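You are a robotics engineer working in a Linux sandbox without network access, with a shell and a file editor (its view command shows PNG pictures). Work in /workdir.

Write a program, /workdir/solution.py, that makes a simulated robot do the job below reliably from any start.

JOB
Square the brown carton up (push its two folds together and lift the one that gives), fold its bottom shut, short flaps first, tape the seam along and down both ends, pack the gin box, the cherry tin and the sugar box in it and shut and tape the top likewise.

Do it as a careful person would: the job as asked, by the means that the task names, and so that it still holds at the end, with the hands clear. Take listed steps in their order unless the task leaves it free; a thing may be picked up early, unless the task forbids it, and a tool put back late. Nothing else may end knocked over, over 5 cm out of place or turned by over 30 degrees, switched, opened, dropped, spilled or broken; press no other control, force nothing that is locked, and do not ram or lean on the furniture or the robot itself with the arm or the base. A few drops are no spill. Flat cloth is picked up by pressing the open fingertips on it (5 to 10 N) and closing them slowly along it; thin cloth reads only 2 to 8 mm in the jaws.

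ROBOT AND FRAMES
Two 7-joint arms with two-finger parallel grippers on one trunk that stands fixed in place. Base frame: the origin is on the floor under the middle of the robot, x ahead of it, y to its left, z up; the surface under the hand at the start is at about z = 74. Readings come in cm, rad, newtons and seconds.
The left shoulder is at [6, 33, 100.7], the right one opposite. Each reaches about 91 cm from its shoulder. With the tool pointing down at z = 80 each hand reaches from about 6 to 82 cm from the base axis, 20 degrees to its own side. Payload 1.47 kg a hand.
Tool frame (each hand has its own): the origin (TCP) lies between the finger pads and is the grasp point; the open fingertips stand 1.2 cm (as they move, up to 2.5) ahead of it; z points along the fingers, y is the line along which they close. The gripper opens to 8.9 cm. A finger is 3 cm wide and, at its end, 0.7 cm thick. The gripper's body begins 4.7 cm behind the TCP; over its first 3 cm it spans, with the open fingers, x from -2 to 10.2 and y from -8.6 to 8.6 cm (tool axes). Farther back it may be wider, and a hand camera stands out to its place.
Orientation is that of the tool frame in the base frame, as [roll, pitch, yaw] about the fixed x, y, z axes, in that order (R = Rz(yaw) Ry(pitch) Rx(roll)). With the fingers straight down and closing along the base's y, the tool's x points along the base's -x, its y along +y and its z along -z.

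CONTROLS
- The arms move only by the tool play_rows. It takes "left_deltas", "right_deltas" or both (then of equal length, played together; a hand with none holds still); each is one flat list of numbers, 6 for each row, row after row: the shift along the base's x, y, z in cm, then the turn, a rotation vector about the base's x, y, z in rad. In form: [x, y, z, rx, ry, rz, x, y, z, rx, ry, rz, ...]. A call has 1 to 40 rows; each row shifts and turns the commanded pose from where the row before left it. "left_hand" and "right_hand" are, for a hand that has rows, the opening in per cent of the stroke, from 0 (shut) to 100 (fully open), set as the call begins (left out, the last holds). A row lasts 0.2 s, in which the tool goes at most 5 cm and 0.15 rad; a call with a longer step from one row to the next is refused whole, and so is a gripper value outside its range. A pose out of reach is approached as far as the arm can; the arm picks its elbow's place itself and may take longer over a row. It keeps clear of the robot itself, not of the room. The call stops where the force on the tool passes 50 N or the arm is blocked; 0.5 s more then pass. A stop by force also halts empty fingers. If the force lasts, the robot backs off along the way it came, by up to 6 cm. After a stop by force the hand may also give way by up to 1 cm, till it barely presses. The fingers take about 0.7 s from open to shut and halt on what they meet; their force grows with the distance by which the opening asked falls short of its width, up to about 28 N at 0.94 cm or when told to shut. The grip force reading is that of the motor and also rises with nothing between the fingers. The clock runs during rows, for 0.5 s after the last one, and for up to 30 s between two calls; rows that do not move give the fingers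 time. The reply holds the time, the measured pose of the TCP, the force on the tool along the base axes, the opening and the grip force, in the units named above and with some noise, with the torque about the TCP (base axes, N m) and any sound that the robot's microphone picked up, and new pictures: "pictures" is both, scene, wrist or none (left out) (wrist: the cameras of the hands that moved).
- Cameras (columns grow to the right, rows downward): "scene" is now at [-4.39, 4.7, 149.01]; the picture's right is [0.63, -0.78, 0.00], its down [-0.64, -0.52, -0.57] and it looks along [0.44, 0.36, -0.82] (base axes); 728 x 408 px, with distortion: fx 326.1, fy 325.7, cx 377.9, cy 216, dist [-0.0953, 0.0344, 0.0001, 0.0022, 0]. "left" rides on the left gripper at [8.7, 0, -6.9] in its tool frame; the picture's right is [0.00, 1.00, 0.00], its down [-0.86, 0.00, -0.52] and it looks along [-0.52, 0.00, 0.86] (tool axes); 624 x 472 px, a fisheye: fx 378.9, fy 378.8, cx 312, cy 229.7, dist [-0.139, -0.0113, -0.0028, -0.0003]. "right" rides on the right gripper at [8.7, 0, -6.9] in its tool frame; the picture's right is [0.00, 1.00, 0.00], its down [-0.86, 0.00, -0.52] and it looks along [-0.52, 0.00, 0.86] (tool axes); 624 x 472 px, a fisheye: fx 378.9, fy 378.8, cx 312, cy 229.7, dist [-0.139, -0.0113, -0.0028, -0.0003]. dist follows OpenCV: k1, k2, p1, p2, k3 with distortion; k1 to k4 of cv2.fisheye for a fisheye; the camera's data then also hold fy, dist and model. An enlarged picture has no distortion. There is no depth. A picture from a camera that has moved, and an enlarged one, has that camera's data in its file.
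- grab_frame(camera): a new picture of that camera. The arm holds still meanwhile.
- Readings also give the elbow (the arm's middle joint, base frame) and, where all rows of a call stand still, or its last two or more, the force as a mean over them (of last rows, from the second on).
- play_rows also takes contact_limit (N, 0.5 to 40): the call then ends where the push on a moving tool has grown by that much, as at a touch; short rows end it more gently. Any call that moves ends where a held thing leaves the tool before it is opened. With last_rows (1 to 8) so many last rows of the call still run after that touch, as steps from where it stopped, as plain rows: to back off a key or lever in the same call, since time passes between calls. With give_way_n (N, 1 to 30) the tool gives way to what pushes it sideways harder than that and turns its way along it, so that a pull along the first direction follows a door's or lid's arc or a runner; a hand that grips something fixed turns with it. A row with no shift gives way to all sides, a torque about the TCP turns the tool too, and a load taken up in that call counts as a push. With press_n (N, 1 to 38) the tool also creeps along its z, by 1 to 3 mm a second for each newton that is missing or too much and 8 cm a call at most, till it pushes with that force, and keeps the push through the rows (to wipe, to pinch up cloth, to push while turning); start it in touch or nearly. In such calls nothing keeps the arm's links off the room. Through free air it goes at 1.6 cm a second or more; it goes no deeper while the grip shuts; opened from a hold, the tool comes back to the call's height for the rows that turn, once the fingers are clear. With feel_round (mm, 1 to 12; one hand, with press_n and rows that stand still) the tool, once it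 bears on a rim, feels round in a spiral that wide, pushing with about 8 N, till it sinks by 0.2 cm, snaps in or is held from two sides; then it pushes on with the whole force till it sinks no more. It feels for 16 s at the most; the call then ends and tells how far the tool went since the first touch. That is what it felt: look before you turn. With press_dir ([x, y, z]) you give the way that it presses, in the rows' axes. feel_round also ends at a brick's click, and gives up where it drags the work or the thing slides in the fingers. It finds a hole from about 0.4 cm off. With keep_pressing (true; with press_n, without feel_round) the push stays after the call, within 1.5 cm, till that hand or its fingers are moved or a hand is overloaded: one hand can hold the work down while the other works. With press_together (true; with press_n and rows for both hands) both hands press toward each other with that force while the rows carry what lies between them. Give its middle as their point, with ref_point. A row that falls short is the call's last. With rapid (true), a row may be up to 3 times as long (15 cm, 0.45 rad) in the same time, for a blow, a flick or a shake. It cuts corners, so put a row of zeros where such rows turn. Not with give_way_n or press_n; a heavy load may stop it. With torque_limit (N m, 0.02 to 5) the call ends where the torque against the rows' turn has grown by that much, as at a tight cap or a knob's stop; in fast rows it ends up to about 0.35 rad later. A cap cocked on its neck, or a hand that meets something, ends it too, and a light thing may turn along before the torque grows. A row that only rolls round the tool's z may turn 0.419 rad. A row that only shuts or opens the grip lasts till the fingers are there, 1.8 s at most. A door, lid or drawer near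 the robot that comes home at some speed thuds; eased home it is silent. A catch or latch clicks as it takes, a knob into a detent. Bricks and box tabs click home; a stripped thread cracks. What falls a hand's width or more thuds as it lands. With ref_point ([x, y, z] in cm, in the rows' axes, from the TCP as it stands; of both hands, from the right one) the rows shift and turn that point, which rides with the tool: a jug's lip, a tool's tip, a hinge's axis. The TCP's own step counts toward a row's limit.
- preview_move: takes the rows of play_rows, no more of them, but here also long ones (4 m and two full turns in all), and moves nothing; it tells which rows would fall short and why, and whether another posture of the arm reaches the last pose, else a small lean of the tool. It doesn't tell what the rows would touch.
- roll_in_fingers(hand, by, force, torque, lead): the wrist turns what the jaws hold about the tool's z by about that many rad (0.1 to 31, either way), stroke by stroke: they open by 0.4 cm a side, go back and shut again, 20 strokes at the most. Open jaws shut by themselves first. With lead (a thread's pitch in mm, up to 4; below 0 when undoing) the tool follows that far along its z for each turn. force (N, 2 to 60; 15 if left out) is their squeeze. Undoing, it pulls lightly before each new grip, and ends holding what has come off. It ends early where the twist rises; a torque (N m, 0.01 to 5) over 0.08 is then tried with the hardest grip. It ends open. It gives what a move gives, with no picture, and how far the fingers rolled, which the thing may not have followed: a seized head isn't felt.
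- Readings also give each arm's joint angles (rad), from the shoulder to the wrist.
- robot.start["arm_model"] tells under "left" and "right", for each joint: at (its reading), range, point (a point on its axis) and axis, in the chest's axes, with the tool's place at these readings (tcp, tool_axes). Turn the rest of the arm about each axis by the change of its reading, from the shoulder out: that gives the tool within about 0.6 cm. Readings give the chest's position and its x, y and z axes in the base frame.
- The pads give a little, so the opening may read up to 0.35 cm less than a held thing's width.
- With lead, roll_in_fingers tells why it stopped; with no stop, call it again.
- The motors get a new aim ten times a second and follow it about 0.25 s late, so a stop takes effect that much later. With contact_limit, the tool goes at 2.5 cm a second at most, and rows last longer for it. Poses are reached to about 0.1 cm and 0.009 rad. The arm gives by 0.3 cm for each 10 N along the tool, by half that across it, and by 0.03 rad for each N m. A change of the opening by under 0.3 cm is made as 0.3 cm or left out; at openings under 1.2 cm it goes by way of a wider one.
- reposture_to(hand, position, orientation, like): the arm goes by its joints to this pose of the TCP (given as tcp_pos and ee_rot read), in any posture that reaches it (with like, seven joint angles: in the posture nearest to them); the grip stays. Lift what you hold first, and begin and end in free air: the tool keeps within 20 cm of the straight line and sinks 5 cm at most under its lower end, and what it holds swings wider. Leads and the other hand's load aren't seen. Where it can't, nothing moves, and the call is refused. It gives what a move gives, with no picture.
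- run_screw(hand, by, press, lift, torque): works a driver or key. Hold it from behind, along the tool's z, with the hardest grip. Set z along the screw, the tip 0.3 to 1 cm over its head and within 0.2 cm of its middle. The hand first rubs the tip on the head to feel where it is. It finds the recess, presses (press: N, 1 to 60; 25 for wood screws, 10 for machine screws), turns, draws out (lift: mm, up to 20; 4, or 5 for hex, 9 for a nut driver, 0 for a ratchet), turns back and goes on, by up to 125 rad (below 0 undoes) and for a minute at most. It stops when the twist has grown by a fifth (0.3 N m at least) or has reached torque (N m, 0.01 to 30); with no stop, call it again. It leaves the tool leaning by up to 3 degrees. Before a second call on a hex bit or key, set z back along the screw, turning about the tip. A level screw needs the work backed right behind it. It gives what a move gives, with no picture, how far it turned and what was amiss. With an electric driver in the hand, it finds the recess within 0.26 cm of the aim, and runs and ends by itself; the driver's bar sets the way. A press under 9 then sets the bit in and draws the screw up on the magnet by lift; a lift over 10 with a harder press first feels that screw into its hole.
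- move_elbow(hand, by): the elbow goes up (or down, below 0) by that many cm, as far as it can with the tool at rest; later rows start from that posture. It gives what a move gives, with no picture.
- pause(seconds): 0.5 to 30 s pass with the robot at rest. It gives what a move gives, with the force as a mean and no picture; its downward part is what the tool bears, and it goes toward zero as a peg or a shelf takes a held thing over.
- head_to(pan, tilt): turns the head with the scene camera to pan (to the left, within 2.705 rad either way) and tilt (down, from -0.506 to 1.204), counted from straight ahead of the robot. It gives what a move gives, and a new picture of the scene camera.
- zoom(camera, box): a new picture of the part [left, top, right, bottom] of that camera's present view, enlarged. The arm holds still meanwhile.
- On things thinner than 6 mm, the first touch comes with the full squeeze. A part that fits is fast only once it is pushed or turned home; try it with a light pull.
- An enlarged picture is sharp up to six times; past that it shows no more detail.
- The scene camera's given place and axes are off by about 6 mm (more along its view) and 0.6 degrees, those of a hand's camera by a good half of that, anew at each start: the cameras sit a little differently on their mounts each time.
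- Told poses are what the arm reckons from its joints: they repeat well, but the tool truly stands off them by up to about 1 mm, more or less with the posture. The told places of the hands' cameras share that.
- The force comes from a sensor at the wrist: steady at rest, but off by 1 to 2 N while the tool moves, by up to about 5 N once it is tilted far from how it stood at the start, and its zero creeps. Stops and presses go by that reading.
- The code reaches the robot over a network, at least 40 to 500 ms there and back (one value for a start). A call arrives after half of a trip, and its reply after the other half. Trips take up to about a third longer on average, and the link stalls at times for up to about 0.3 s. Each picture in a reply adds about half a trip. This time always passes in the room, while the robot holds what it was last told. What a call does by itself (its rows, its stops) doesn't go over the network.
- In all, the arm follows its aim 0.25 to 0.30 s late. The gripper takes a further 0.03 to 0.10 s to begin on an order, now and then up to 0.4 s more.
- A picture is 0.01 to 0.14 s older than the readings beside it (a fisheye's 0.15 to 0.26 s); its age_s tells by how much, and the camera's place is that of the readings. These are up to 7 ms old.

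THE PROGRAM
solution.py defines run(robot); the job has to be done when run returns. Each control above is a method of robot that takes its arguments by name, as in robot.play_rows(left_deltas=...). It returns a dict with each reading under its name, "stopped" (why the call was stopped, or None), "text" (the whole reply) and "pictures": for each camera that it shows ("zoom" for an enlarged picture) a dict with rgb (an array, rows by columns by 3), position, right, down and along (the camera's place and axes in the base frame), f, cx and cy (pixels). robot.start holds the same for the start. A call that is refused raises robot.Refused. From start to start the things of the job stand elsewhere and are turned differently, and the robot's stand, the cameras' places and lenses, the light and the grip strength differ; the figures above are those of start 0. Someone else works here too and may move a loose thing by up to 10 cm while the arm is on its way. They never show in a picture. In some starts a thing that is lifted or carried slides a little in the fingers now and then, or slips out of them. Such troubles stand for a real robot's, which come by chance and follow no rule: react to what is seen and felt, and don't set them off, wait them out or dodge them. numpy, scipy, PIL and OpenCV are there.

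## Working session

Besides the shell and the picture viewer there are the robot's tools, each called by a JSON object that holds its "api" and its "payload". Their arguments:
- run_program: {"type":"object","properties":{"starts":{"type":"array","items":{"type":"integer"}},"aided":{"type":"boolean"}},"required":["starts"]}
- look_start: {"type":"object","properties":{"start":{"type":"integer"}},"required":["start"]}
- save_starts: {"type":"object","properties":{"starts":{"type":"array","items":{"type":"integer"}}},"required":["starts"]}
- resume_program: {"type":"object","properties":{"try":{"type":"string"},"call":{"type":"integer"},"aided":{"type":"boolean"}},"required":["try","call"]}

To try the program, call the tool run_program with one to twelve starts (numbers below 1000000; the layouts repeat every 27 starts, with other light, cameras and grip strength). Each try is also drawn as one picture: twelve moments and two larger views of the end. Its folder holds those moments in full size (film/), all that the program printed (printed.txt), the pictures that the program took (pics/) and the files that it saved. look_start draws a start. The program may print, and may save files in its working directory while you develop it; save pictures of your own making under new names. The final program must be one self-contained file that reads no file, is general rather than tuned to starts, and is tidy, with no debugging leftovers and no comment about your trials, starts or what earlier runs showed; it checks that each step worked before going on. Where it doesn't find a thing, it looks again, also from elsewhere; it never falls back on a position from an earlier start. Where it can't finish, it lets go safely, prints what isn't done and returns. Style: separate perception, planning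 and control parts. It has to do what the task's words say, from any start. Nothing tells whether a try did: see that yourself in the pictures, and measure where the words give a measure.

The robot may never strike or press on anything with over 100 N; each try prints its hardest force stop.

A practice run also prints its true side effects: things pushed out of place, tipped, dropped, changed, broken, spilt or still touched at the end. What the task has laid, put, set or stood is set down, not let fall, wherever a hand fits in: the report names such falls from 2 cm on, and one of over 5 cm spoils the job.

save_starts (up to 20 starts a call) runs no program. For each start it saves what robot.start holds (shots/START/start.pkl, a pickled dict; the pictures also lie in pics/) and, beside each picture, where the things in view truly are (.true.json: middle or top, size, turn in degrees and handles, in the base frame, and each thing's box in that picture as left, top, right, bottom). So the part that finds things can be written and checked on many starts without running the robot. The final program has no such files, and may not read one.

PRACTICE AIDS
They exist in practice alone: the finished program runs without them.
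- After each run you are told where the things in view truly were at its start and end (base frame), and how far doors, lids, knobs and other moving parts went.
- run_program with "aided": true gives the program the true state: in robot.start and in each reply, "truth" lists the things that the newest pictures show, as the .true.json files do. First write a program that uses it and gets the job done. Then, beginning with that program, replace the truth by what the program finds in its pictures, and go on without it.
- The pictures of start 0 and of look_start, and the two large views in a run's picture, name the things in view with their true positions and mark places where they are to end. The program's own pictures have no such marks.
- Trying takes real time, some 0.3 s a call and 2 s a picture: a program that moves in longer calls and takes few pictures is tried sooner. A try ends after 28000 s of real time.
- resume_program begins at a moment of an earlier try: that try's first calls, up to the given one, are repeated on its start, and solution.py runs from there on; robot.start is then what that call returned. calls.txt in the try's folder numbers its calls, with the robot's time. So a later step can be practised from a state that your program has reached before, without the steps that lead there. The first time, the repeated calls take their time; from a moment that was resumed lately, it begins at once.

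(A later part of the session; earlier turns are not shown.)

```bash
cd /workdir; cat src/p4_control.py
```

```text
# ================================================================ control

class Hands:
    """Moves the two hands and keeps track of the poses that they are told to hold."""

    def __init__(self, robot):
        self.robot, self.reply = robot, robot.start
        self.arms = {hand: Arm(robot.start, hand) for hand in HANDS}
        self.aim = {hand: self.pose(hand) for hand in HANDS}
        self.room = Room(front=20.0, left=max(45.0, self.pose('left')[0][1] + 10.5), leaflet=Spot(62, 15, 0))
        self.held, self.sounds = dict.fromkeys(HANDS), ''

    def pose(self, hand):
        return (np.array(self.reply[hand + '_tcp_pos'], float),
                Rotation.from_euler('xyz', self.reply[hand + '_ee_rot']).as_matrix())

    def force(self, hand):
        return np.array(self.reply[hand + '_wrist_force'], float)

    def forces(self):
        return {hand: self.force(hand) for hand in HANDS}

    def squeeze(self, across, zero):
        """The lesser of the forces with which the two hands push toward each other."""
        return min((self.force(hand) - zero[hand]) @ across * SIDES[hand] for hand in HANDS)

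    def width(self, hand):
        return self.reply[hand + '_gripper_width']

    def joints(self, hand):
        return np.array(self.reply[hand + '_joint angles'], float)

    def balls(self, hands=HANDS, wider=1.0):
        """Balls that hold the arms as they stand."""
        groups = [group for hand in hands for group in self.arms[hand].balls(self.joints(hand)[None])]
        return Balls(np.vstack([centres[0] for centres, _ in groups]), np.hstack([radii for _, radii in groups]) + wider)

    def note(self, hand, name, load=LIGHT_LOAD):
        """Notes what the hand holds from now on."""
        self.held[hand], self.arms[hand].load = name, load

    def holds(self, hand):
        """The name of what the hand holds, unless that has slipped out."""
        if self.held[hand] and abs(self.width(hand) - GRIPS[self.held[hand]]) > 0.7:
            self.note(hand, None)
        return self.held[hand]

    def heard(self, sound):
        """Whether the sound came since this was last asked."""
        sounds, self.sounds = self.sounds, ''
        return sound in sounds

    def call(self, control, **arguments):
        try:
            self.reply = getattr(self.robot, control)(**arguments)
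        except self.robot.Refused as refusal:
            raise Trouble(f'a move was refused: {refusal}')
        self.sounds += ' '.join(line for line in self.reply['text'].split('\n') if 'heard' in line)

    def wait(self, seconds):
        self.call('pause', seconds=seconds)

    def rows(self, ways, step, turn_step):
        """Cuts the ways into rows, as many for one hand as for the other; and gives the leg that each row is in."""
        now, rows, legs = dict(self.aim), {hand: [] for hand in ways}, []
        for leg, poses in enumerate(zip(*ways.values())):
            deltas = {hand: np.r_[pose[0] - now[hand][0], rotvec(pose[1] @ now[hand][1].T)]
                      for hand, pose in zip(ways, poses)}
            count = max(max(np.linalg.norm(d[:3]) / step, np.linalg.norm(d[3:]) / turn_step) for d in deltas.values())
            count = max(1, int(np.ceil(count - 1e-6)))
            legs += [leg] * count
            for hand, pose in zip(ways, poses):
                rows[hand] += [deltas[hand] / count] * count
                now[hand] = pose
        return rows, legs

    def move(self, ways, step=3.0, turn_step=0.14, rest=0, grip=None, carrying=False, **options):
        """The hands go through their lists of poses in step. False if a touch ended the move."""
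        for hand, way in ways.items():
            if self.arms[hand].would_touch(self.joints(hand), [self.aim[hand]] + way, self.room):
                raise Trouble(f'the {hand} arm has no room for its next move')
        rows, legs = self.rows(ways, step, turn_step)
        rows = {hand: np.array(r + [np.zeros(6)] * rest) for hand, r in rows.items()}
        for hand, width in (grip or {}).items():
            options[hand + '_hand'] = float(np.clip(width / STROKE * 100, 0, 100))
        for first in range(0, len(legs) + rest, 40):
            part = {hand + '_deltas': r[first:first + 40].ravel().round(5).tolist() for hand, r in rows.items()}
            self.call('play_rows', **part, **options)
            stopped = self.reply['stopped'] or ('out of reach' if 'commanded pose' in self.reply['text'] else None)
            if not stopped:
                continue
            self.aim = {hand: self.pose(hand) for hand in HANDS}
            log('STOP', self.reply['stopped'] or self.reply['text'][-400:]); show(self, 'at')
            if 'as much as was asked' in stopped:
                return False
            parted = re.search(r'row (\d+) \((\w+) hand\): the held thing left', stopped)
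            if not parted or carrying or self.held[parted[2]]:
                raise Trouble(f'a move did not get to its end: {stopped}')
            # The fingers have only parted from card that they were pressing on.
            leg = legs[min(first + int(parted[1]), len(legs)) - 1]
            return self.move({hand: way[leg:] for hand, way in ways.items()}, step, turn_step, rest, **options)
        self.aim.update({hand: way[-1] for hand, way in ways.items()})
        return True

    def ease(self, ways, limit=8, slack=0.5, **options):
        """Goes slowly, and no further than to something that is in the way; that may lie slack from the end."""
        if not self.move(ways, contact_limit=limit, **options):
            if max(gap(self.aim[hand], way[-1])[0] for hand, way in ways.items()) > slack:
                raise Trouble('something is in the way of a hand')

    def grip(self, hand, width):
        """Opens or shuts the fingers where they are; gives the opening that they reach."""
        self.move({hand: [self.aim[hand]]}, grip={hand: width}, rest=4)
        return self.width(hand)

    def press(self, hands, way, force, reach, zero=None):
        """Steps along the way till each hand pushes with the force; gives how far each went."""
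        zero, gone = zero or self.forces(), dict.fromkeys(hands, 0.0)
        while True:
            missing = {hand: force + (self.force(hand) - zero[hand]) @ way for hand in hands}
            steps = {hand: min(lack / 28, 0.3) if lack > 1.5 else 0.0 for hand, lack in missing.items()}
            if not any(steps.values()):
                return gone
            gone = {hand: gone[hand] + steps[hand] for hand in hands}
            if max(gone.values()) > reach:
                raise Trouble('there was nothing to press on')
            self.move({hand: [shifted(self.aim[hand], way * steps[hand])] for hand in hands})

    def drag(self, ways, force):
        """Presses down with the force and goes along the level ways."""
        zero = self.forces()
        for poses in zip(*ways.values()):
            self.press(ways, -Z, force, 2.0, zero)
            self.move({hand: [(at_height(place, self.aim[hand][0][2]), tool)]
                       for hand, (place, tool) in zip(ways, poses)}, step=1.2)
            show(self, 'drag')

    def margin(self, ways):
        """The least free room (cm) that the arms have on the ways, each in its best posture."""
        return min(self.arms[hand].best_posture(way, self.room)[0] for hand, way in ways.items())

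    def can_follow(self, hand, way):
        """Whether the arm, as it stands, can follow the way in straight lines."""
        rows = self.rows({hand: way}, np.inf, np.inf)[0][hand]
        return 'every row is in reach' in self.robot.preview_move(**{hand + '_deltas': np.ravel(rows).tolist()})['text']

    def reposture(self, hand, pose, posture):
        """Goes by the joints to the pose, in the posture; if the robot finds no way to that, in one of its choice."""
        goal = dict(hand=hand, position=pose[0].tolist(), orientation=Rotation.from_matrix(pose[1]).as_euler('xyz').tolist())
        try:
            self.call('reposture_to', like=posture.tolist(), **goal)
        except Trouble:
            log('The posture was refused', hand, self.joints(hand), posture)
            self.call('reposture_to', **goal)
        self.aim[hand] = self.pose(hand)
        if self.reply['stopped']:
            raise Trouble(f'a move did not get to its end: {self.reply["stopped"]}')

    def swing(self, hand, way, obstacles):
        """Goes by the joints to the way's first pose, in a posture from which the whole way can be followed."""
        other = self.balls([h for h in HANDS if h != hand], -2)
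        route = plan_route(self.arms[hand], self.aim[hand], self.joints(hand), way, self.room, obstacles + [other], STOPS[hand])
        for swing in route:
            swung(hand, swing.margin, swing.posture, len(route))
            if swing.margin < -3:
                raise Trouble(f'the {hand} arm has no posture for its next move')
            if gap(swing.start, self.aim[hand])[0] > 0.3:
                self.move({hand: [swing.start]}, step=4)
            self.reposture(hand, swing.end, swing.posture)
        if gap(self.aim[hand], way[0])[0] > 0.3:
            self.move({hand: way[:1]}, step=4)


class Roller:
    """Rolls the tape gun along marks with their forces, and learns from these how far off the roller is."""

    def __init__(self, hands, weights):
        self.hands, self.error = hands, np.zeros(3)
        self.weights = weights    # (the gun's axes, the force read in free air) for two leans

    def force(self, axes):
        (first, first_force), (last, last_force) = self.weights
        share = (axes[2, 1] - first[2, 1]) / (last[2, 1] - first[2, 1])
        return self.hands.force('right') - first_force - (last_force - first_force) * share

    def run(self, marks, rest=0):
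        self.hands.move(dict(right=[mark.pressing(self.error) for mark in marks]), step=0.8, turn_step=0.06, rest=rest)
        rolled(self, marks[-1])

    def feel(self, marks):
        """Stops at each mark till the roller presses as it should. False if it never did at one of them."""
        return all([any(self.adjust(mark) for _ in range(8)) for mark in marks])

    def adjust(self, mark):
        self.run([mark], rest=3)
        force = self.force(mark.axes)
        lack = mark.force - force @ mark.normal
        on_edge = abs(force @ np.cross(mark.normal, mark.axes[:, 2])) > 3
        off = 0.4 if on_edge else -0.7 * lack * (mark.normal @ gun_give(mark.axes) @ mark.normal)
        self.error = np.clip(self.error + mark.normal * off, -1.8, 1.8)
        return not on_edge and -0.4 * mark.force < lack < 0.15 * mark.force

    def climb(self, marks):
        """Goes up round an edge; there the direction of the force tells how high the roller is."""
        for mark in marks:
            for _ in range(4):
                self.run([mark], rest=3)
                force = self.force(mark.axes)
                too_high = ROLLER_RADIUS * (unit(force) - mark.normal)[2] if np.linalg.norm(force) > 2.5 else 0.4
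                self.error[2] -= 0.7 * too_high
                if abs(too_high) < 0.25:
                    break
```

```bash
cd /workdir; sed -n 1,400p src/p5_job.py
```

```text
# ================================================================ the job

class Job:
    """The steps of the job. Each can be begun anew after a Trouble."""

    def __init__(self, robot):
        self.hands, self.eyes = Hands(robot), Eyes(robot)
        self.shape, self.spot = FLAT, None    # the carton
        self.seen_clearly = None              # its spot as last seen with the arms out of the way
        self.things = {}                      # where the goods and the tape gun lie, or were taken from
        self.packed, self.mirror = [], None   # the goods in the carton, and which way round their pattern lies
        self.gun_home = None                  # where the tape gun has to go back to

    @property
    def room(self):
        return self.hands.room

    # ---- getting about

    def obstacles(self):
        """What an arm has to stay out of when it swings: the low things on the table, and the carton."""
        out = [Bulk(Spot(self.room.front + 45, 0, 0), (50, 200), 6)]
        if self.spot is not None:
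            size = np.abs(self.shape.points).max(0)
            out.append(Bulk(self.spot, size[:2], size[2]))
        return out

    def swing(self, hand, way):
        self.hands.swing(hand, way, self.obstacles())

    def park(self, *hands):
        for hand in hands or HANDS:
            if gap(self.hands.aim[hand], PARK[hand])[0] > 2 and self.hands.holds(hand) != GUN:
                self.swing(hand, [PARK[hand]])

    def choose(self, plan, choices):
        """The first choice whose plan leaves the arms enough room, or else the one that leaves most."""
        margins = []
        for choice in choices:
            margins.append(self.hands.margin(ways_of(plan(choice))))
            if margins[-1] > 3:
                break
        log('choose', np.array(margins))
        return choices[int(np.argmax(margins))]

    def approach(self, plan, choices):
        """Brings the hands to the start of the best plan(choice), for where the carton is then; gives the choice."""
        for _ in range(3):
            choice = self.choose(plan, choices)
            ways = ways_of(plan(choice))
            for hand in HANDS:
                if hand not in ways:
                    self.park(hand)
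            for hand, way in ways.items():
                self.swing(hand, way)
            expected = self.spot
            self.find_carton()
            start = {hand: way[:1] for hand, way in ways_of(plan(choice)).items()}
            off = max(gap(self.hands.aim[hand], way[0])[0] for hand, way in start.items())
            if off < 4 and abs(self.spot.yaw - expected.yaw) < 10:
                if off > 0.6:
                    self.hands.move(start)
                return choice
        raise Trouble('the carton does not stay in its place')

    def withdraw(self):
        """Lets go of the carton and takes the hands clear of it."""
        hands = self.hands
        top = TABLE + max(bulk.top for bulk in self.obstacles())
        for hand in HANDS:
            if not hands.holds(hand) and hands.width(hand) < 1:
                hands.grip(hand, 2)
        hands.move({hand: [relieved(hands.aim[hand], hands.force(hand))] for hand in HANDS})
        with suppress(Trouble):
            hands.ease({hand: [lifted(hands.aim[hand], top + REACHES[hands.holds(hand)])] for hand in HANDS}, 20)
        self.park()

    def let_go(self):
        """Sets down whatever the hands hold and takes them away."""
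        for action in (self.withdraw, self.put_good_back, self.put_gun_back, self.park):
            try:
                action()
            except Trouble as trouble:
                print(f'While letting go: {trouble}.')

    # ---- looking

    def look(self, candidates, reach=11, swing=30):
        """How well each (shape, spot) fits, near that spot, to what the head camera sees."""
        points = np.vstack([spot.world(shape.points) for shape, spot in candidates])
        view = self.eyes.head(block(np.ptp(points, axis=0) + (2 * reach, 2 * reach, 0), (points.min(0) + points.max(0)) / 2))
        return [fit(view, shape, spot, reach, swing, self.hands.balls()) for shape, spot in candidates]

    def look_at_table(self):
        return self.eyes.head(block((66, 100, 6), (self.room.front + 23, self.room.left - 43, TABLE + 3)))

    def find_carton(self):
        """Looks where the carton is. With the arms in the picture, that may serve only to see that it is still there."""
        [match] = self.look([(self.shape, self.spot)])
        check(self, match)
        doubtful = match.hidden > 0.2 or self.spot is self.seen_clearly
        if doubtful and match.kept > 0.85 and (match.hidden > 0.2 or match.spot.distance(self.spot) < 2):
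            return
        if doubtful or match.quality < 0.75:
            self.stand_back()
        else:
            self.spot = match.spot

    def stand_back(self):
        """Takes the hands away, for a clear look at the carton."""
        self.park()
        for reach, swing, needed in ((11, 30, 0.75), (20, 80, 0.6)):
            [match] = self.look([(self.shape, self.spot)], reach, swing)
            check(self, match)
            if match.quality > needed:
                self.spot = self.seen_clearly = match.spot
                return
        self.eyes.turn_head()
        raise Trouble('the carton is not to be seen in the shape that it should have')

    def identify(self, candidates):
        """Takes the carton to have that one of the (shape, spot) candidates which explains the picture best."""
        matches = self.look(candidates)
        best = int(np.argmax([match.weight() for match in matches]))
        log('identify', best, matches[best].spot, np.array([m.quality for m in matches]), np.array([m.cover / matches[best].cover for m in matches]))
        self.shape, near = candidates[best]
        self.spot = matches[best].spot if matches[best].quality > 0.75 else near

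    def confirm(self, after, target):
        """Makes sure that the carton has taken on the shape after, near the target."""
        self.identify([(after, target), (self.shape, self.spot)])
        if self.shape is not after:
            raise Trouble('the carton has stayed as it was')

    def look_round(self):
        """Takes note of things that have been moved."""
        view = self.look_at_table()
        for name, spot in self.things.items():
            match = fit(view, SHAPES[name], spot, 12, 45)
            if match.quality > 0.8 and match.spot.distance(spot) > 1:
                log('MOVED', name, spot, match.spot, match.quality)
                self.things[name] = match.spot

    def views_for(self, name):
        """Views in which to search for a thing: from the head, then from above the likeliest places."""
        self.park()
        yield self.look_at_table()
        hand = 'right' if name == GUN else 'left'
        for spot in (self.things[name], self.spot):
            self.swing(hand, [look_pose([spot.foot], self.room, -90 * SIDES[hand], self.obstacles())])
            self.hands.grip(hand, STROKE)
            yield self.eyes.wrist(hand)

    def locate(self, name):
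        """Searches for a thing that is not where it was; gives the shape in which it is seen."""
        for view in self.views_for(name):
            match = find_thing(view, name, self.room, 16)
            if name == GUN:
                match = max(match, fit(view, ON_EDGE, self.things[GUN], 4, 15), key=Match.weight)
            log('find', name, match.spot, match.quality, match.shape is UPTURNED, match.shape is ON_EDGE)
            if match.quality - match.hidden > 0.55:
                self.things[name] = match.spot
                return match.shape
        raise Trouble(f'the {name} is not to be seen')

    def sight(self, hand, name):
        """Looks at a thing from the hand that hovers over it. True if it still lies about where it was thought to."""
        expected = self.things[name]
        match = fit(self.eyes.wrist(hand), SHAPES[name], expected, 3, 12)
        log('sight', name, expected, match.spot, match.quality, match.hidden)
        off = match.spot.distance(expected)
        if match.quality < (0.65 if name == GUN else 0.3 + 0.1 * off) or match.hidden > 0.3 or off > 3.5:
            shape = self.locate(name)
            if name == GUN:
                self.set_gun_right(shape)
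            return False
        self.things[name] = match.spot
        return off < 1.5

    def find_all(self):
        """Finds the table, the flat carton, the goods and the tape gun with the head camera."""
        room = self.hands.room = find_room(self.eyes.head())
        self.eyes.front = room.front
        view = self.look_at_table()
        for name in SHAPES:
            match = find_thing(view, name, room)
            if match.quality < 0.55:
                raise Trouble(f'the {name} is not to be seen')
            self.things[name] = match.spot
        near = search(view, FLAT, (room.front - 8, room.back), (room.left - 80, room.left - 10))
        self.spot = fit(view, FLAT, near, 6, 45).spot
        return [('scene', view, name, middle_of(name, spot)) for name, spot in self.things.items()]

    def survey(self):
        """Finds everything, and sets the cameras right by seeing the same things from several sides."""
        self.park()
        self.eyes.fix = dict.fromkeys(self.eyes.fix, np.zeros(6))
        self.eyes.turn_head()
        sightings, first = self.find_all(), dict(self.things)
        for hand, names in (('left', GOODS), ('right', [GUN])):
            for camera_side in (90, -90):
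                points = [middle_of(name, first[name]) for name in names]
                self.swing(hand, [look_pose(points, self.room, camera_side, self.obstacles())])
                self.hands.grip(hand, STROKE)
                view = self.eyes.wrist(hand)
                for name in names:
                    match = fit(view, SHAPES[name], first[name], 5, 10)
                    if match.quality > 0.8:
                        sightings.append((hand, view, name, middle_of(name, match.spot)))
            self.park(hand)
        sightings += self.find_all()
        if any(first[name].distance(spot) > 1 for name, spot in self.things.items()):
            raise Trouble('something was moved while the cameras were being set')
        log('sightings', len(sightings))
        self.eyes.fix = calibrate(sightings)
        self.find_all()
        self.gun_home = self.things[GUN]
        check_all(self)

    # ---- making up the carton

    def slide_flat(self):
        """Slides the flat carton to where the hands have room at its folds."""
        hands = self.hands
        for _ in range(2):
            target = flat_target(self.spot, self.room, bulks(self.things))
            log('flat', self.spot, target)
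            if target is self.spot:
                return
            planned_from = self.spot
            pitch = self.approach(lambda pitch: plan_slide(self.spot, target, pitch), (0, 10, 20))
            if self.spot.distance(planned_from) < 2:
                plan = plan_slide(self.spot, target, pitch)
                hands.move(plan['near'], grip=dict(left=0, right=0))
                hands.ease(plan['down'])
                hands.drag(plan['slide'], 6)
                hands.move(plan['up'])
                self.spot = target
                self.find_carton()
            self.look_round()

    def raise_walls(self, pitch):
        hands, plan = self.hands, plan_square(self.shape, self.spot, pitch)
        hands.move(plan['near'], grip=dict(left=0, right=0))
        hands.ease(plan['down'])
        zero = hands.forces()
        hands.move(plan['push'], step=0.5)
        show(hands, 'push')
        if hands.squeeze(self.spot.across, zero) < 6 * squeezed(self.shape.angle):
            raise Trouble('the folds are not between the hands')
        hands.move(plan['lift'], step=1.0)
        show(hands, 'lift'); truth(hands)
        plan = plan_square(self.shape, self.spot, pitch, hands.press(['right'], -Z, 14, 4.0, zero)['right'])
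        show(hands, 'pressed'); truth(hands)
        hands.move(plan['leave'], step=2.0)
        show(hands, 'leave'); truth(hands)
        hands.move(plan['bend'], step=1.0)
        show(hands, 'bend'); truth(hands)
        if (hands.force('right') - zero['right'])[2] < 5:
            raise Trouble('the fold has slipped from the finger')
        hands.wait(6)
        hands.move(plan['back'], step=2)

    def square(self):
        if self.shape is FLAT:
            self.slide_flat()
        planned_from = self.spot
        pitch = self.approach(lambda pitch: plan_square(self.shape, self.spot, pitch), (0, 6, 12, 18))
        if self.spot.distance(planned_from) > 2:
            raise Trouble('the carton was moved')
        try:
            self.raise_walls(pitch)
            self.confirm(Carton(LYING, OPEN, OPEN), squared_spot(self.shape, self.spot))
        except Trouble:
            self.withdraw()
            self.identify([(shape, self.spot) for shape in [FLAT, *map(Sleeve, range(6, 79, 3))]])
            raise

    def tip(self, after, target):
        """Sets the carton down at the target; tipped a quarter turn forward if after, its shape then, is another."""
        hands = self.hands
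        angle, pitches = (0, (0, 12, 24)) if after is self.shape else (90, (60, 70, 50, 42, 34, 26, 78, 18))
        pitch = self.approach(lambda pitch: plan_tip(self.shape, self.spot, target, pitch, angle), pitches)
        plan = plan_tip(self.shape, self.spot, target, pitch, angle)
        hands.ease(plan['down'], grip=dict(left=CLAMP, right=CLAMP))
        zero = hands.forces()
        hands.move(plan['clamp'], step=0.5)
        show(hands, 'clamp')
        if hands.squeeze(self.spot.across, zero) < 4:
            raise Trouble('the carton is not between the hands')
        try:
            hands.move(plan['turn'], step=2, turn_step=0.1, carrying=True)
            hands.move(plan['lower'], step=0.5)
            show(hands, 'lower')
            if hands.squeeze(target.across, zero) < 3:
                raise Trouble('it has slipped from between the hands')
            hands.move(plan['release'], step=0.6)
            hands.move(plan['up'])
        except Trouble as trouble:
            print(f'While tipping the carton: {trouble}.')
            self.withdraw()
            self.confirm(after, target)
        else:
            self.shape, self.spot = after, target
            self.find_carton()

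    def stand_up(self):
        self.look_round()
        self.tip(Carton(CROSSWISE, OPEN, OPEN), folding_target(self.room, bulks(self.things)))

    def bend_flaps(self, plan_for, dwell, flaps):
        """Both hands bend a pair of flaps at once."""
        hands = self.hands
        plan = plan_for(self.approach(plan_for, (0, 5, 10)))
        hands.ease(plan['down'], grip=dict(left=0, right=0))
        zero = hands.forces()
        hands.ease(plan['bend'], 25, step=0.9)
        show(hands, 'bent'); truth(hands)
        if min(hands.force(hand)[2] - zero[hand][2] for hand in HANDS) < 1.5:
            raise Trouble('a flap was missed')
        hands.wait(dwell)
        hands.move(plan['back'], step=1.5)
        hands.move(plan['up'])
        self.shape = self.shape.with_flaps(flaps)

    def fold_short_flaps(self):
        """Bends them well past level, as far as the goods allow, since they spring back."""
        deepest = 112 if self.packed else 130
        self.bend_flaps(lambda pitch: plan_short_flaps(self.shape, self.spot, pitch, deepest), 4, SHORTS_FOLDED)

    def fold_long_flaps(self):
        self.bend_flaps(lambda pitch: plan_long_flaps(self.shape, self.spot, pitch), 0.5, FOLDED)

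    def fold_long_flap(self, hand):
        """Folds one long flap of the full carton; under the first, the other hand holds the short flaps down."""
        hands, first = self.hands, hand == 'right'
        self.stand_back()

        def plan_for(pitch):
            plan = plan_long_flap(self.shape, self.spot, hand, pitch)
            return {**plan, 'pin': ways_of(plan_pin(self.shape, self.spot))} if first else plan
        pitch = self.approach(plan_for, (12, 20, 4))
        pin = plan_pin(self.shape, self.spot)
        if first:
            hands.move(pin['near'], grip=dict(left=STROKE))
            hands.ease(pin['down'], 15)
            show(hands, 'pinned')
        hands.ease(plan_for(pitch)['down'], grip={hand: 0})
        zero = hands.forces()
        plan = plan_long_flap(self.shape, self.spot, hand, pitch, hands.press([hand], -Z, 11, 1.4)[hand] - 0.2)
        hands.ease(plan['bend'], 16, step=0.8)
        show(hands, 'bent'); truth(hands)
        if hands.force(hand)[2] - zero[hand][2] < 1.5:
            raise Trouble('a flap was missed')
        hands.wait(2)
        hands.move(plan['back'], step=1.5)
        hands.move(plan['up'])
        if first:
            hands.move(pin['up'])
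        self.shape = self.shape.with_flaps(ONE_LONG_FOLDED if first else FOLDED)

    def turn(self, stance, target):
        """Turns the carton a quarter round by a long flap, into the stance."""
        hands = self.hands
        if self.shape.stance is not stance:
            self.shape = Carton(stance, self.shape.flaps, self.shape.other_flaps)
            self.spot = Spot(self.spot.x, self.spot.y, self.spot.yaw - 90)
        pitch = self.approach(lambda pitch: plan_turn(self.shape, self.spot, target, pitch), (0, 12, 24))
        plan = plan_turn(self.shape, self.spot, target, pitch)
        hands.grip('right', 4)
        hands.ease(plan['down'])
        if not 0.15 < hands.grip('right', 0) < 0.8:
            raise Trouble('the flap is not between the fingers')
        self.spot = self.spot.toward(target, 0.5)
        hands.move(plan['turn'], step=1.5, turn_step=0.1, carrying=True)
        show(hands, 'turned')
        hands.grip('right', 3)
        hands.move(plan['up'])
        self.spot = target
        self.find_carton()
        if self.spot.distance(target) > 3 or abs(self.spot.yaw - target.yaw) > 10:
            raise Trouble('the carton has not turned with the hand')

    def taping_place(self):
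        self.look_round()
        shut = Carton(LENGTHWISE, SHUT, self.shape.other_flaps)

        def plan_for(spot):
            return {**plan_tape(shut, spot), 'hold': ways_of(plan_hold(shut, spot, 18))}
        return self.choose(plan_for, tape_targets(self.room, self.things))

    def turn_for_taping(self):
        self.turn(LENGTHWISE, self.taping_place())

    def turn_for_folding(self):
        self.turn(CROSSWISE, folding_target(self.room, bulks(self.things)))

    # ---- taping

    def gun_seat(self):
```

```bash
cd /workdir; sed -n 400,760p src/p5_job.py
```

```text
    def gun_seat(self):
        """How far off its planned place in the hand the tape gun is seen."""
        place, tool = self.hands.pose('right')
        axes = tool @ GRASP_AXES.T
        return hub_offset(self.eyes.wrist('right'), place - axes @ GRASP, axes)

    def clear_of_carton(self, plan):
        return clearance(hand_points(plan['down']['right'][0], 5.5), self.obstacles()[1:]) > 0.5

    def can_take_gun(self):
        """Whether the tape gun lies so that the hand can take it up for work."""
        gun, home = self.things[GUN], self.gun_home
        plan = plan_gun(gun, self.room)
        return (abs(wrap(gun.yaw)) < 45 and gun.y > home.y - 7 and self.clear_of_carton(plan)
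                and self.hands.margin(ways_of(plan)) > 0)

    def move_gun(self, stance, after, targets, holds):
        """Sets the tape gun down anew: from its stance into another, at one of the targets, by one of the holds."""
        hands, gun = self.hands, self.things[GUN]
        holds = [hold for hold in holds if self.clear_of_carton(plan_handle(stance, gun, *hold))] or holds
        hold = self.choose(lambda hold: plan_handle(stance, gun, *hold), holds)
        target = self.choose(lambda target: plan_handle(after, target, *hold), targets)
        take, lay = plan_handle(stance, gun, *hold), plan_handle(after, target, *hold)
        log('move gun', gun, target, hold)
        taking, laying = ways_of(take)['right'], lay['up']['right'] + ways_of(lay)['right'][::-1][1:]
        self.swing('right', taking + laying if hands.margin(dict(right=taking + laying)) > 0 else taking)
        hands.move(take['over'], grip=dict(right=5.5))
        hands.move(take['near'], rest=2)
        hands.ease(take['down'], 4, slack=1.0)
        self.grip_gun(loose_load(stance, gun, hands.aim['right']))
        hands.move(take['up'], step=2, carrying=True)
        show(hands, 'lifted'); snap(self)
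        self.carry_gun(laying)
        show(hands, 'swung'); snap(self)
        self.set_gun_down(lay['down'])
        snap(self)
        hands.move({'right': lay['over']['right'][::-1]})
        self.things[GUN] = target
        snap(self)

    def set_gun_right(self, stance):
        """Lays the tape gun so that the hand can take it up for work. An upturned one is stood on its edge,
        where the hand can change over to its right side."""
        layout = partial(gun_layout, self.gun_home, self.room)
        if stance is not ON_EDGE and not self.can_take_gun():
            side = -1 if stance is UPTURNED else 1
            self.move_gun(stance, stance, [layout()], [(side, 0, 0), (side, 0, 180), (side, 25, 0), (side, 45, 0)])
        if stance is UPTURNED:
            self.move_gun(UPTURNED, ON_EDGE, [layout(30), layout(15), layout(0)], [(-1, 45, 0)])
            stance = self.locate(GUN)
        if stance is ON_EDGE:
            self.move_gun(ON_EDGE, RIGHT_SIDE_UP, [layout()], [(1, 45, 0)])

    def grip_gun(self, load):
        if abs(self.hands.grip('right', 0) - GRIPS[GUN]) > 0.3:
            self.hands.grip('right', 5.5)
            raise Trouble('the handle is not between the fingers')
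        self.hands.note('right', GUN, load)

    def set_gun_down(self, down):
        """Lowers the tape gun till the table bears it, and lets go. It may hang lower than it was grasped."""
        hands = self.hands
        if hands.move(down, contact_limit=8):
            hands.press(['right'], -Z, 4, 2)
        show(hands, 'laid')
        hands.grip('right', 5.5)
        hands.note('right', None)

    def hover_over_gun(self):
        """Brings the right hand over the tape gun, in a posture for taping, and sees that the gun lies ready there."""
        for _ in range(4):
            taking = ways_of(plan_gun(self.things[GUN], self.room))['right'][1:]
            whole = taking + ways_of(plan_tape(self.shape, self.spot))['right']
            self.swing('right', whole if self.hands.margin(dict(right=whole)) > 0 else taking)
            self.hands.grip('right', 5.5)
            if self.sight('right', GUN):
                return
        raise Trouble('the tape gun does not stay in its place')

    def take_gun(self):
        """Takes the tape gun up; gives its seat in the hand."""
        hands = self.hands
        self.hover_over_gun()
        plan = plan_gun(self.things[GUN], self.room)
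        hands.move(plan['near'])
        hands.ease(plan['down'], 5, slack=1.0)
        hands.press(['right'], -Z, 4, 1.6)
        self.grip_gun(GUN_LOAD)
        seat = self.gun_seat()
        hands.move(plan['up'], step=2.5)
        return seat

    def carry_gun(self, way):
        """Takes the gun to the start of the way: straight there, unless the arm needs another posture for the way."""
        if self.hands.can_follow('right', way):
            self.hands.move(dict(right=way[:1]), step=2.5, turn_step=0.1)
        else:
            log('The gun has to swing', self.hands.joints('right'))
            self.swing('right', way)

    def ready_gun(self):
        """Brings the gun beside the carton; gives the force read in free air, with it slanted and upright."""
        weights, plan = [], plan_tape(self.shape, self.spot)
        self.carry_gun(ways_of(plan)['right'])
        for stage in ('slanted', 'upright'):
            self.hands.move(plan[stage], step=2.5, turn_step=0.1, rest=3)
            weights.append((self.hands.aim['right'][1] @ GRASP_AXES.T, self.hands.force('right')))
        log('weights', weights[0][1], weights[1][1], self.hands.joints('right')); slip(self.hands)
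        return weights

    def tape(self):
        """Holds the long flaps shut and lays a strip up the far wall, along the seam and down the near wall."""
        hands = self.hands
        self.put_gun_back()
        self.stand_back()
        if hands.margin(ways_of(plan_tape(self.shape, self.spot))) < -2:
            self.tip(self.shape, self.taping_place())
            self.stand_back()
        seat = self.take_gun()
        roller = Roller(hands, self.ready_gun())
        pitch = self.approach(lambda pitch: plan_hold(self.shape, self.spot, pitch), (18, 26, 10))
        hold, plan = plan_hold(self.shape, self.spot, pitch), plan_tape(self.shape, self.spot)
        track = seam_track(self.shape, self.spot)
        hands.grip('left', 6)
        zero = hands.forces()
        hands.ease(hold['down'], 25)
        hands.ease(hold['shut'], 25, grip=dict(left=4))
        hands.press(['left'], -Z, 12, 1.0, zero)
        show(hands, 'held'); truth(hands)
        hands.move(plan['above'], step=2)
        slide = self.gun_seat() - seat
        log('seat', seat, slide)
        if not hands.holds('right') or np.hypot(slide[0] / 1.5, slide[2]) > 0.9:
            raise Trouble('the tape gun has slid in the fingers')
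        hands.ease(plan['enter'], 4)
        if not roller.feel(track['far_wall'][:1]):
            raise Trouble('the roller does not meet the carton')
        hands.heard('rip')
        roller.feel(track['far_wall'][1:])
        roller.climb(track['far_edge'])
        begun = hands.heard('rip')
        roller.feel(track['start'])
        self.shape = self.shape.with_flaps(SHUT)
        hands.move(hold['lift'], step=1.0, grip=dict(left=4.6))
        hands.move(hold['aside'], step=1.5, grip=dict(left=0))
        hands.press(['left'], -Z, 10, 3.0)
        show(hands, 'aside'); truth(hands); slip(hands)
        roller.feel(track['seam'])
        roller.run(track['near_edge'])
        roller.feel(track['near_wall'])
        slip(hands)
        cut = hands.heard('snap') or any(roller.run([mark]) or hands.heard('snap') for mark in track['cut'])
        hands.move(plan['leave'], step=2)
        hands.move(hold['up'])
        if not (begun and cut):
            raise Trouble('the tape was not cut' if begun else 'the tape did not take on the far wall')
        self.check_tape()

    def check_tape(self):
        self.stand_back()
        if min(taped_share(self.eyes.head(self.spot.world(self.shape.points * 1.2)), self.shape, self.spot)) < 0.7:
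            raise Trouble('the strip is not all there')

    def put_gun_back(self):
        """Lays the gun down in its place, if the hand holds it. It may hang lower than it was grasped."""
        hands = self.hands
        if not hands.holds('right'):
            return
        self.things[GUN] = self.gun_home
        plan = plan_gun(self.gun_home, self.room)
        hands.move(plan_tape(self.shape, self.spot)['slanted'], step=2.5, turn_step=0.1)
        self.carry_gun(ways_of(plan)['right'])
        hands.move(plan['over'], step=2.5)
        slip(hands)
        self.set_gun_down(plan['down'])
        hands.move({'right': plan['over']['right'][1:]})

    def return_gun(self):
        """Lays the gun where it was taken from; takes it up again if it has come to lie elsewhere."""
        for _ in range(3):
            self.put_gun_back()
            if not self.sight('right', GUN):
                self.hover_over_gun()
            gun, home = self.things[GUN], self.gun_home
            if gun.distance(home) < 3 and abs(wrap(gun.yaw - home.yaw)) < 15:
                return
            self.take_gun()
        raise Trouble('the tape gun is not back in its place')

    # ---- packing

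    def tip_on_end(self):
        self.look_round()
        target = packing_target(self.room, bulks(self.things))
        self.tip(Carton(ON_END, OPEN, SHUT), Spot(max(target.x, 48), target.y, 0))

    def tip_upright(self):
        self.tip(Carton(LENGTHWISE, OPEN, SHUT), packing_target(self.room, bulks(self.things)))

    def around(self, name):
        """All that stands round a good."""
        others = {other: spot for other, spot in self.things.items() if other != name}
        return bulks(others) + fixtures(self.room) + self.obstacles()[1:]

    def choose_grasp(self, name, spot, needed):
        """A way to take a good up at the spot that leaves the hand and the arm the needed room, if there is one."""
        for grasp in grasps(name, spot, self.around(name), needed)[:6]:
            if self.hands.margin(ways_of(plan_pick(name, grasp))) > 0.6 + needed:
                return grasp

    def choose_drag(self, name):
        """Which good to slide where, for the hand to get at the named one."""
        spot = self.things[name]
        for target in drag_targets(name, spot, self.room, self.around(name)):
            if self.choose_grasp(name, target, 1.5):
                return name, target
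        for other in sorted(set(self.things) - {name, GUN}, key=lambda other: spot.distance(self.things[other])):
            start = self.things[other]
            for target in drag_targets(other, start, self.room, self.around(other)):
                if target.distance(spot) > start.distance(spot) + 7:
                    return other, target
        raise Trouble(f'there is no getting at the {name}')

    def drag(self, name, target):
        hands = self.hands
        log('drag', name, self.things[name], target)
        slants = [(lean, pitch) for lean in (10, 22) for pitch in (10, 22, 34, 44)]
        slant = self.choose(lambda slant: plan_drag(name, self.things[name], target, *slant), slants)
        plan = plan_drag(name, self.things[name], target, *slant)
        self.swing('left', ways_of(plan)['left'])
        hands.move(plan['over'], grip=dict(left=STROKE))
        if self.sight('left', name):
            plan = plan_drag(name, self.things[name], target, *slant)
            hands.move(plan['near'], grip=dict(left=0), rest=3)
            hands.ease(plan['down'], 5, slack=1.0)
            hands.drag(plan['slide'], 6)
            self.things[name] = target
            hands.move(plan['up'])

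    def pick(self, name):
        """Takes a good up, after making room for the hand if need be."""
        hands, opening = self.hands, GOODS[name][1] + 1.5
        for _ in range(8):
            grasp = self.choose_grasp(name, self.things[name], 0.4)
            log('grasp', name, grasp)
            if grasp is None:
                self.drag(*self.choose_drag(name))
                continue
            plan = plan_pick(name, grasp)
            self.swing('left', ways_of(plan)['left'])
            hands.move(plan['over'], grip=dict(left=opening))
            if self.sight('left', name):
                break
            if self.in_carton(name):
                return
        else:
            raise Trouble(f'the {name} could not be got at')
        seen = self.things[name]
        self.things[name] = Spot(seen.x, seen.y, grasp.yaw + wrap(seen.yaw - grasp.yaw, SHAPES[name].period))
        plan = plan_pick(name, self.things[name])
        hands.move(plan['near'])
        hands.ease(plan['down'], 5)
        if abs(hands.grip('left', 0) - GRIPS[name]) > 0.5:
            hands.grip('left', opening)
            raise Trouble(f'the {name} is not between the fingers')
        hands.note('left', name)
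        hands.move(plan['up'])
        show(hands, 'picked'); in_hand(self, name)

    def put_good_back(self):
        hands, name = self.hands, self.hands.holds('left')
        if name is None:
            return
        plan = plan_pick(name, self.things[name])
        self.swing('left', ways_of(plan)['left'])
        hands.move(plan['over'])
        hands.move(plan['down'], contact_limit=4)
        hands.grip('left', GOODS[name][1] + 1.5)
        hands.note('left', None)
        hands.move(plan['up'])

    def place(self, name):
        hands = self.hands
        self.approach(lambda _: plan_place(name, self.spot, self.mirror), [None])
        in_hand(self, name)
        plan = plan_place(name, self.spot, self.mirror)
        hands.move(plan['near'])
        hands.ease(plan['down'], 5, slack=1.5)
        show(hands, 'down')
        if not hands.holds('left'):
            raise Trouble(f'the {name} has slipped out')
        hands.grip('left', GOODS[name][1] + 0.6)
        hands.note('left', None)
        hands.move(plan['up'], step=2)
        self.things[name] = slot(name, self.spot, self.mirror)
        share = share_seen(self.eyes.wrist('left'), name, self.things[name], FLOOR)
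        log('seen', share); goods(self)
        if share < 0.2:
            self.locate(name)

    def pack(self, name):
        self.put_good_back()
        self.stand_back()
        if self.mirror is None:
            self.mirror = max(MIRRORS, key=lambda mirror: min(
                self.hands.margin(ways_of(plan_place(good, self.spot, mirror))) for good in SLOTS))
        if not self.in_carton(name):
            self.pick(name)
        if self.hands.holds('left'):
            self.place(name)
        if not self.in_carton(name):
            raise Trouble(f'the {name} is not in the carton')
        del self.things[name]
        self.packed.append(name)

    def in_carton(self, name):
        return np.all(np.abs(self.spot.local(self.things[name].foot)[:2]) < (LONG, SHORT))

    def steps(self):
        """The parts of the job in their order, each with its steps."""
        return [
            ('finding the things', [self.survey]),
            ('squaring the carton up', [self.square]),
            ('folding its bottom shut', [self.stand_up, self.fold_short_flaps, self.turn_for_taping, self.fold_long_flaps]),
            ('taping its bottom', [self.tape, self.return_gun]),
            ('turning it over', [self.tip_on_end, self.tip_upright]),
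            *[(f'packing the {name}', [partial(self.pack, name)]) for name in SLOTS],
            ('folding its top shut', [self.turn_for_folding, self.fold_short_flaps, self.turn_for_taping,
                                      partial(self.fold_long_flap, 'right'), partial(self.fold_long_flap, 'left')]),
            ('taping its top', [self.tape, self.return_gun]),
            ('taking the hands away', [self.park]),
        ]

    def achieve(self, step):
        """Does a step, and begins it anew if it runs into trouble."""
        for attempt in range(1, TRIES + 1):
            try:
                if attempt > 1:
                    self.withdraw()
                return step()
            except Trouble as trouble:
                if attempt == TRIES:
                    raise
                print(f'Beginning a step anew: {trouble}.')
                troubled(self)


TRIES = 7
```

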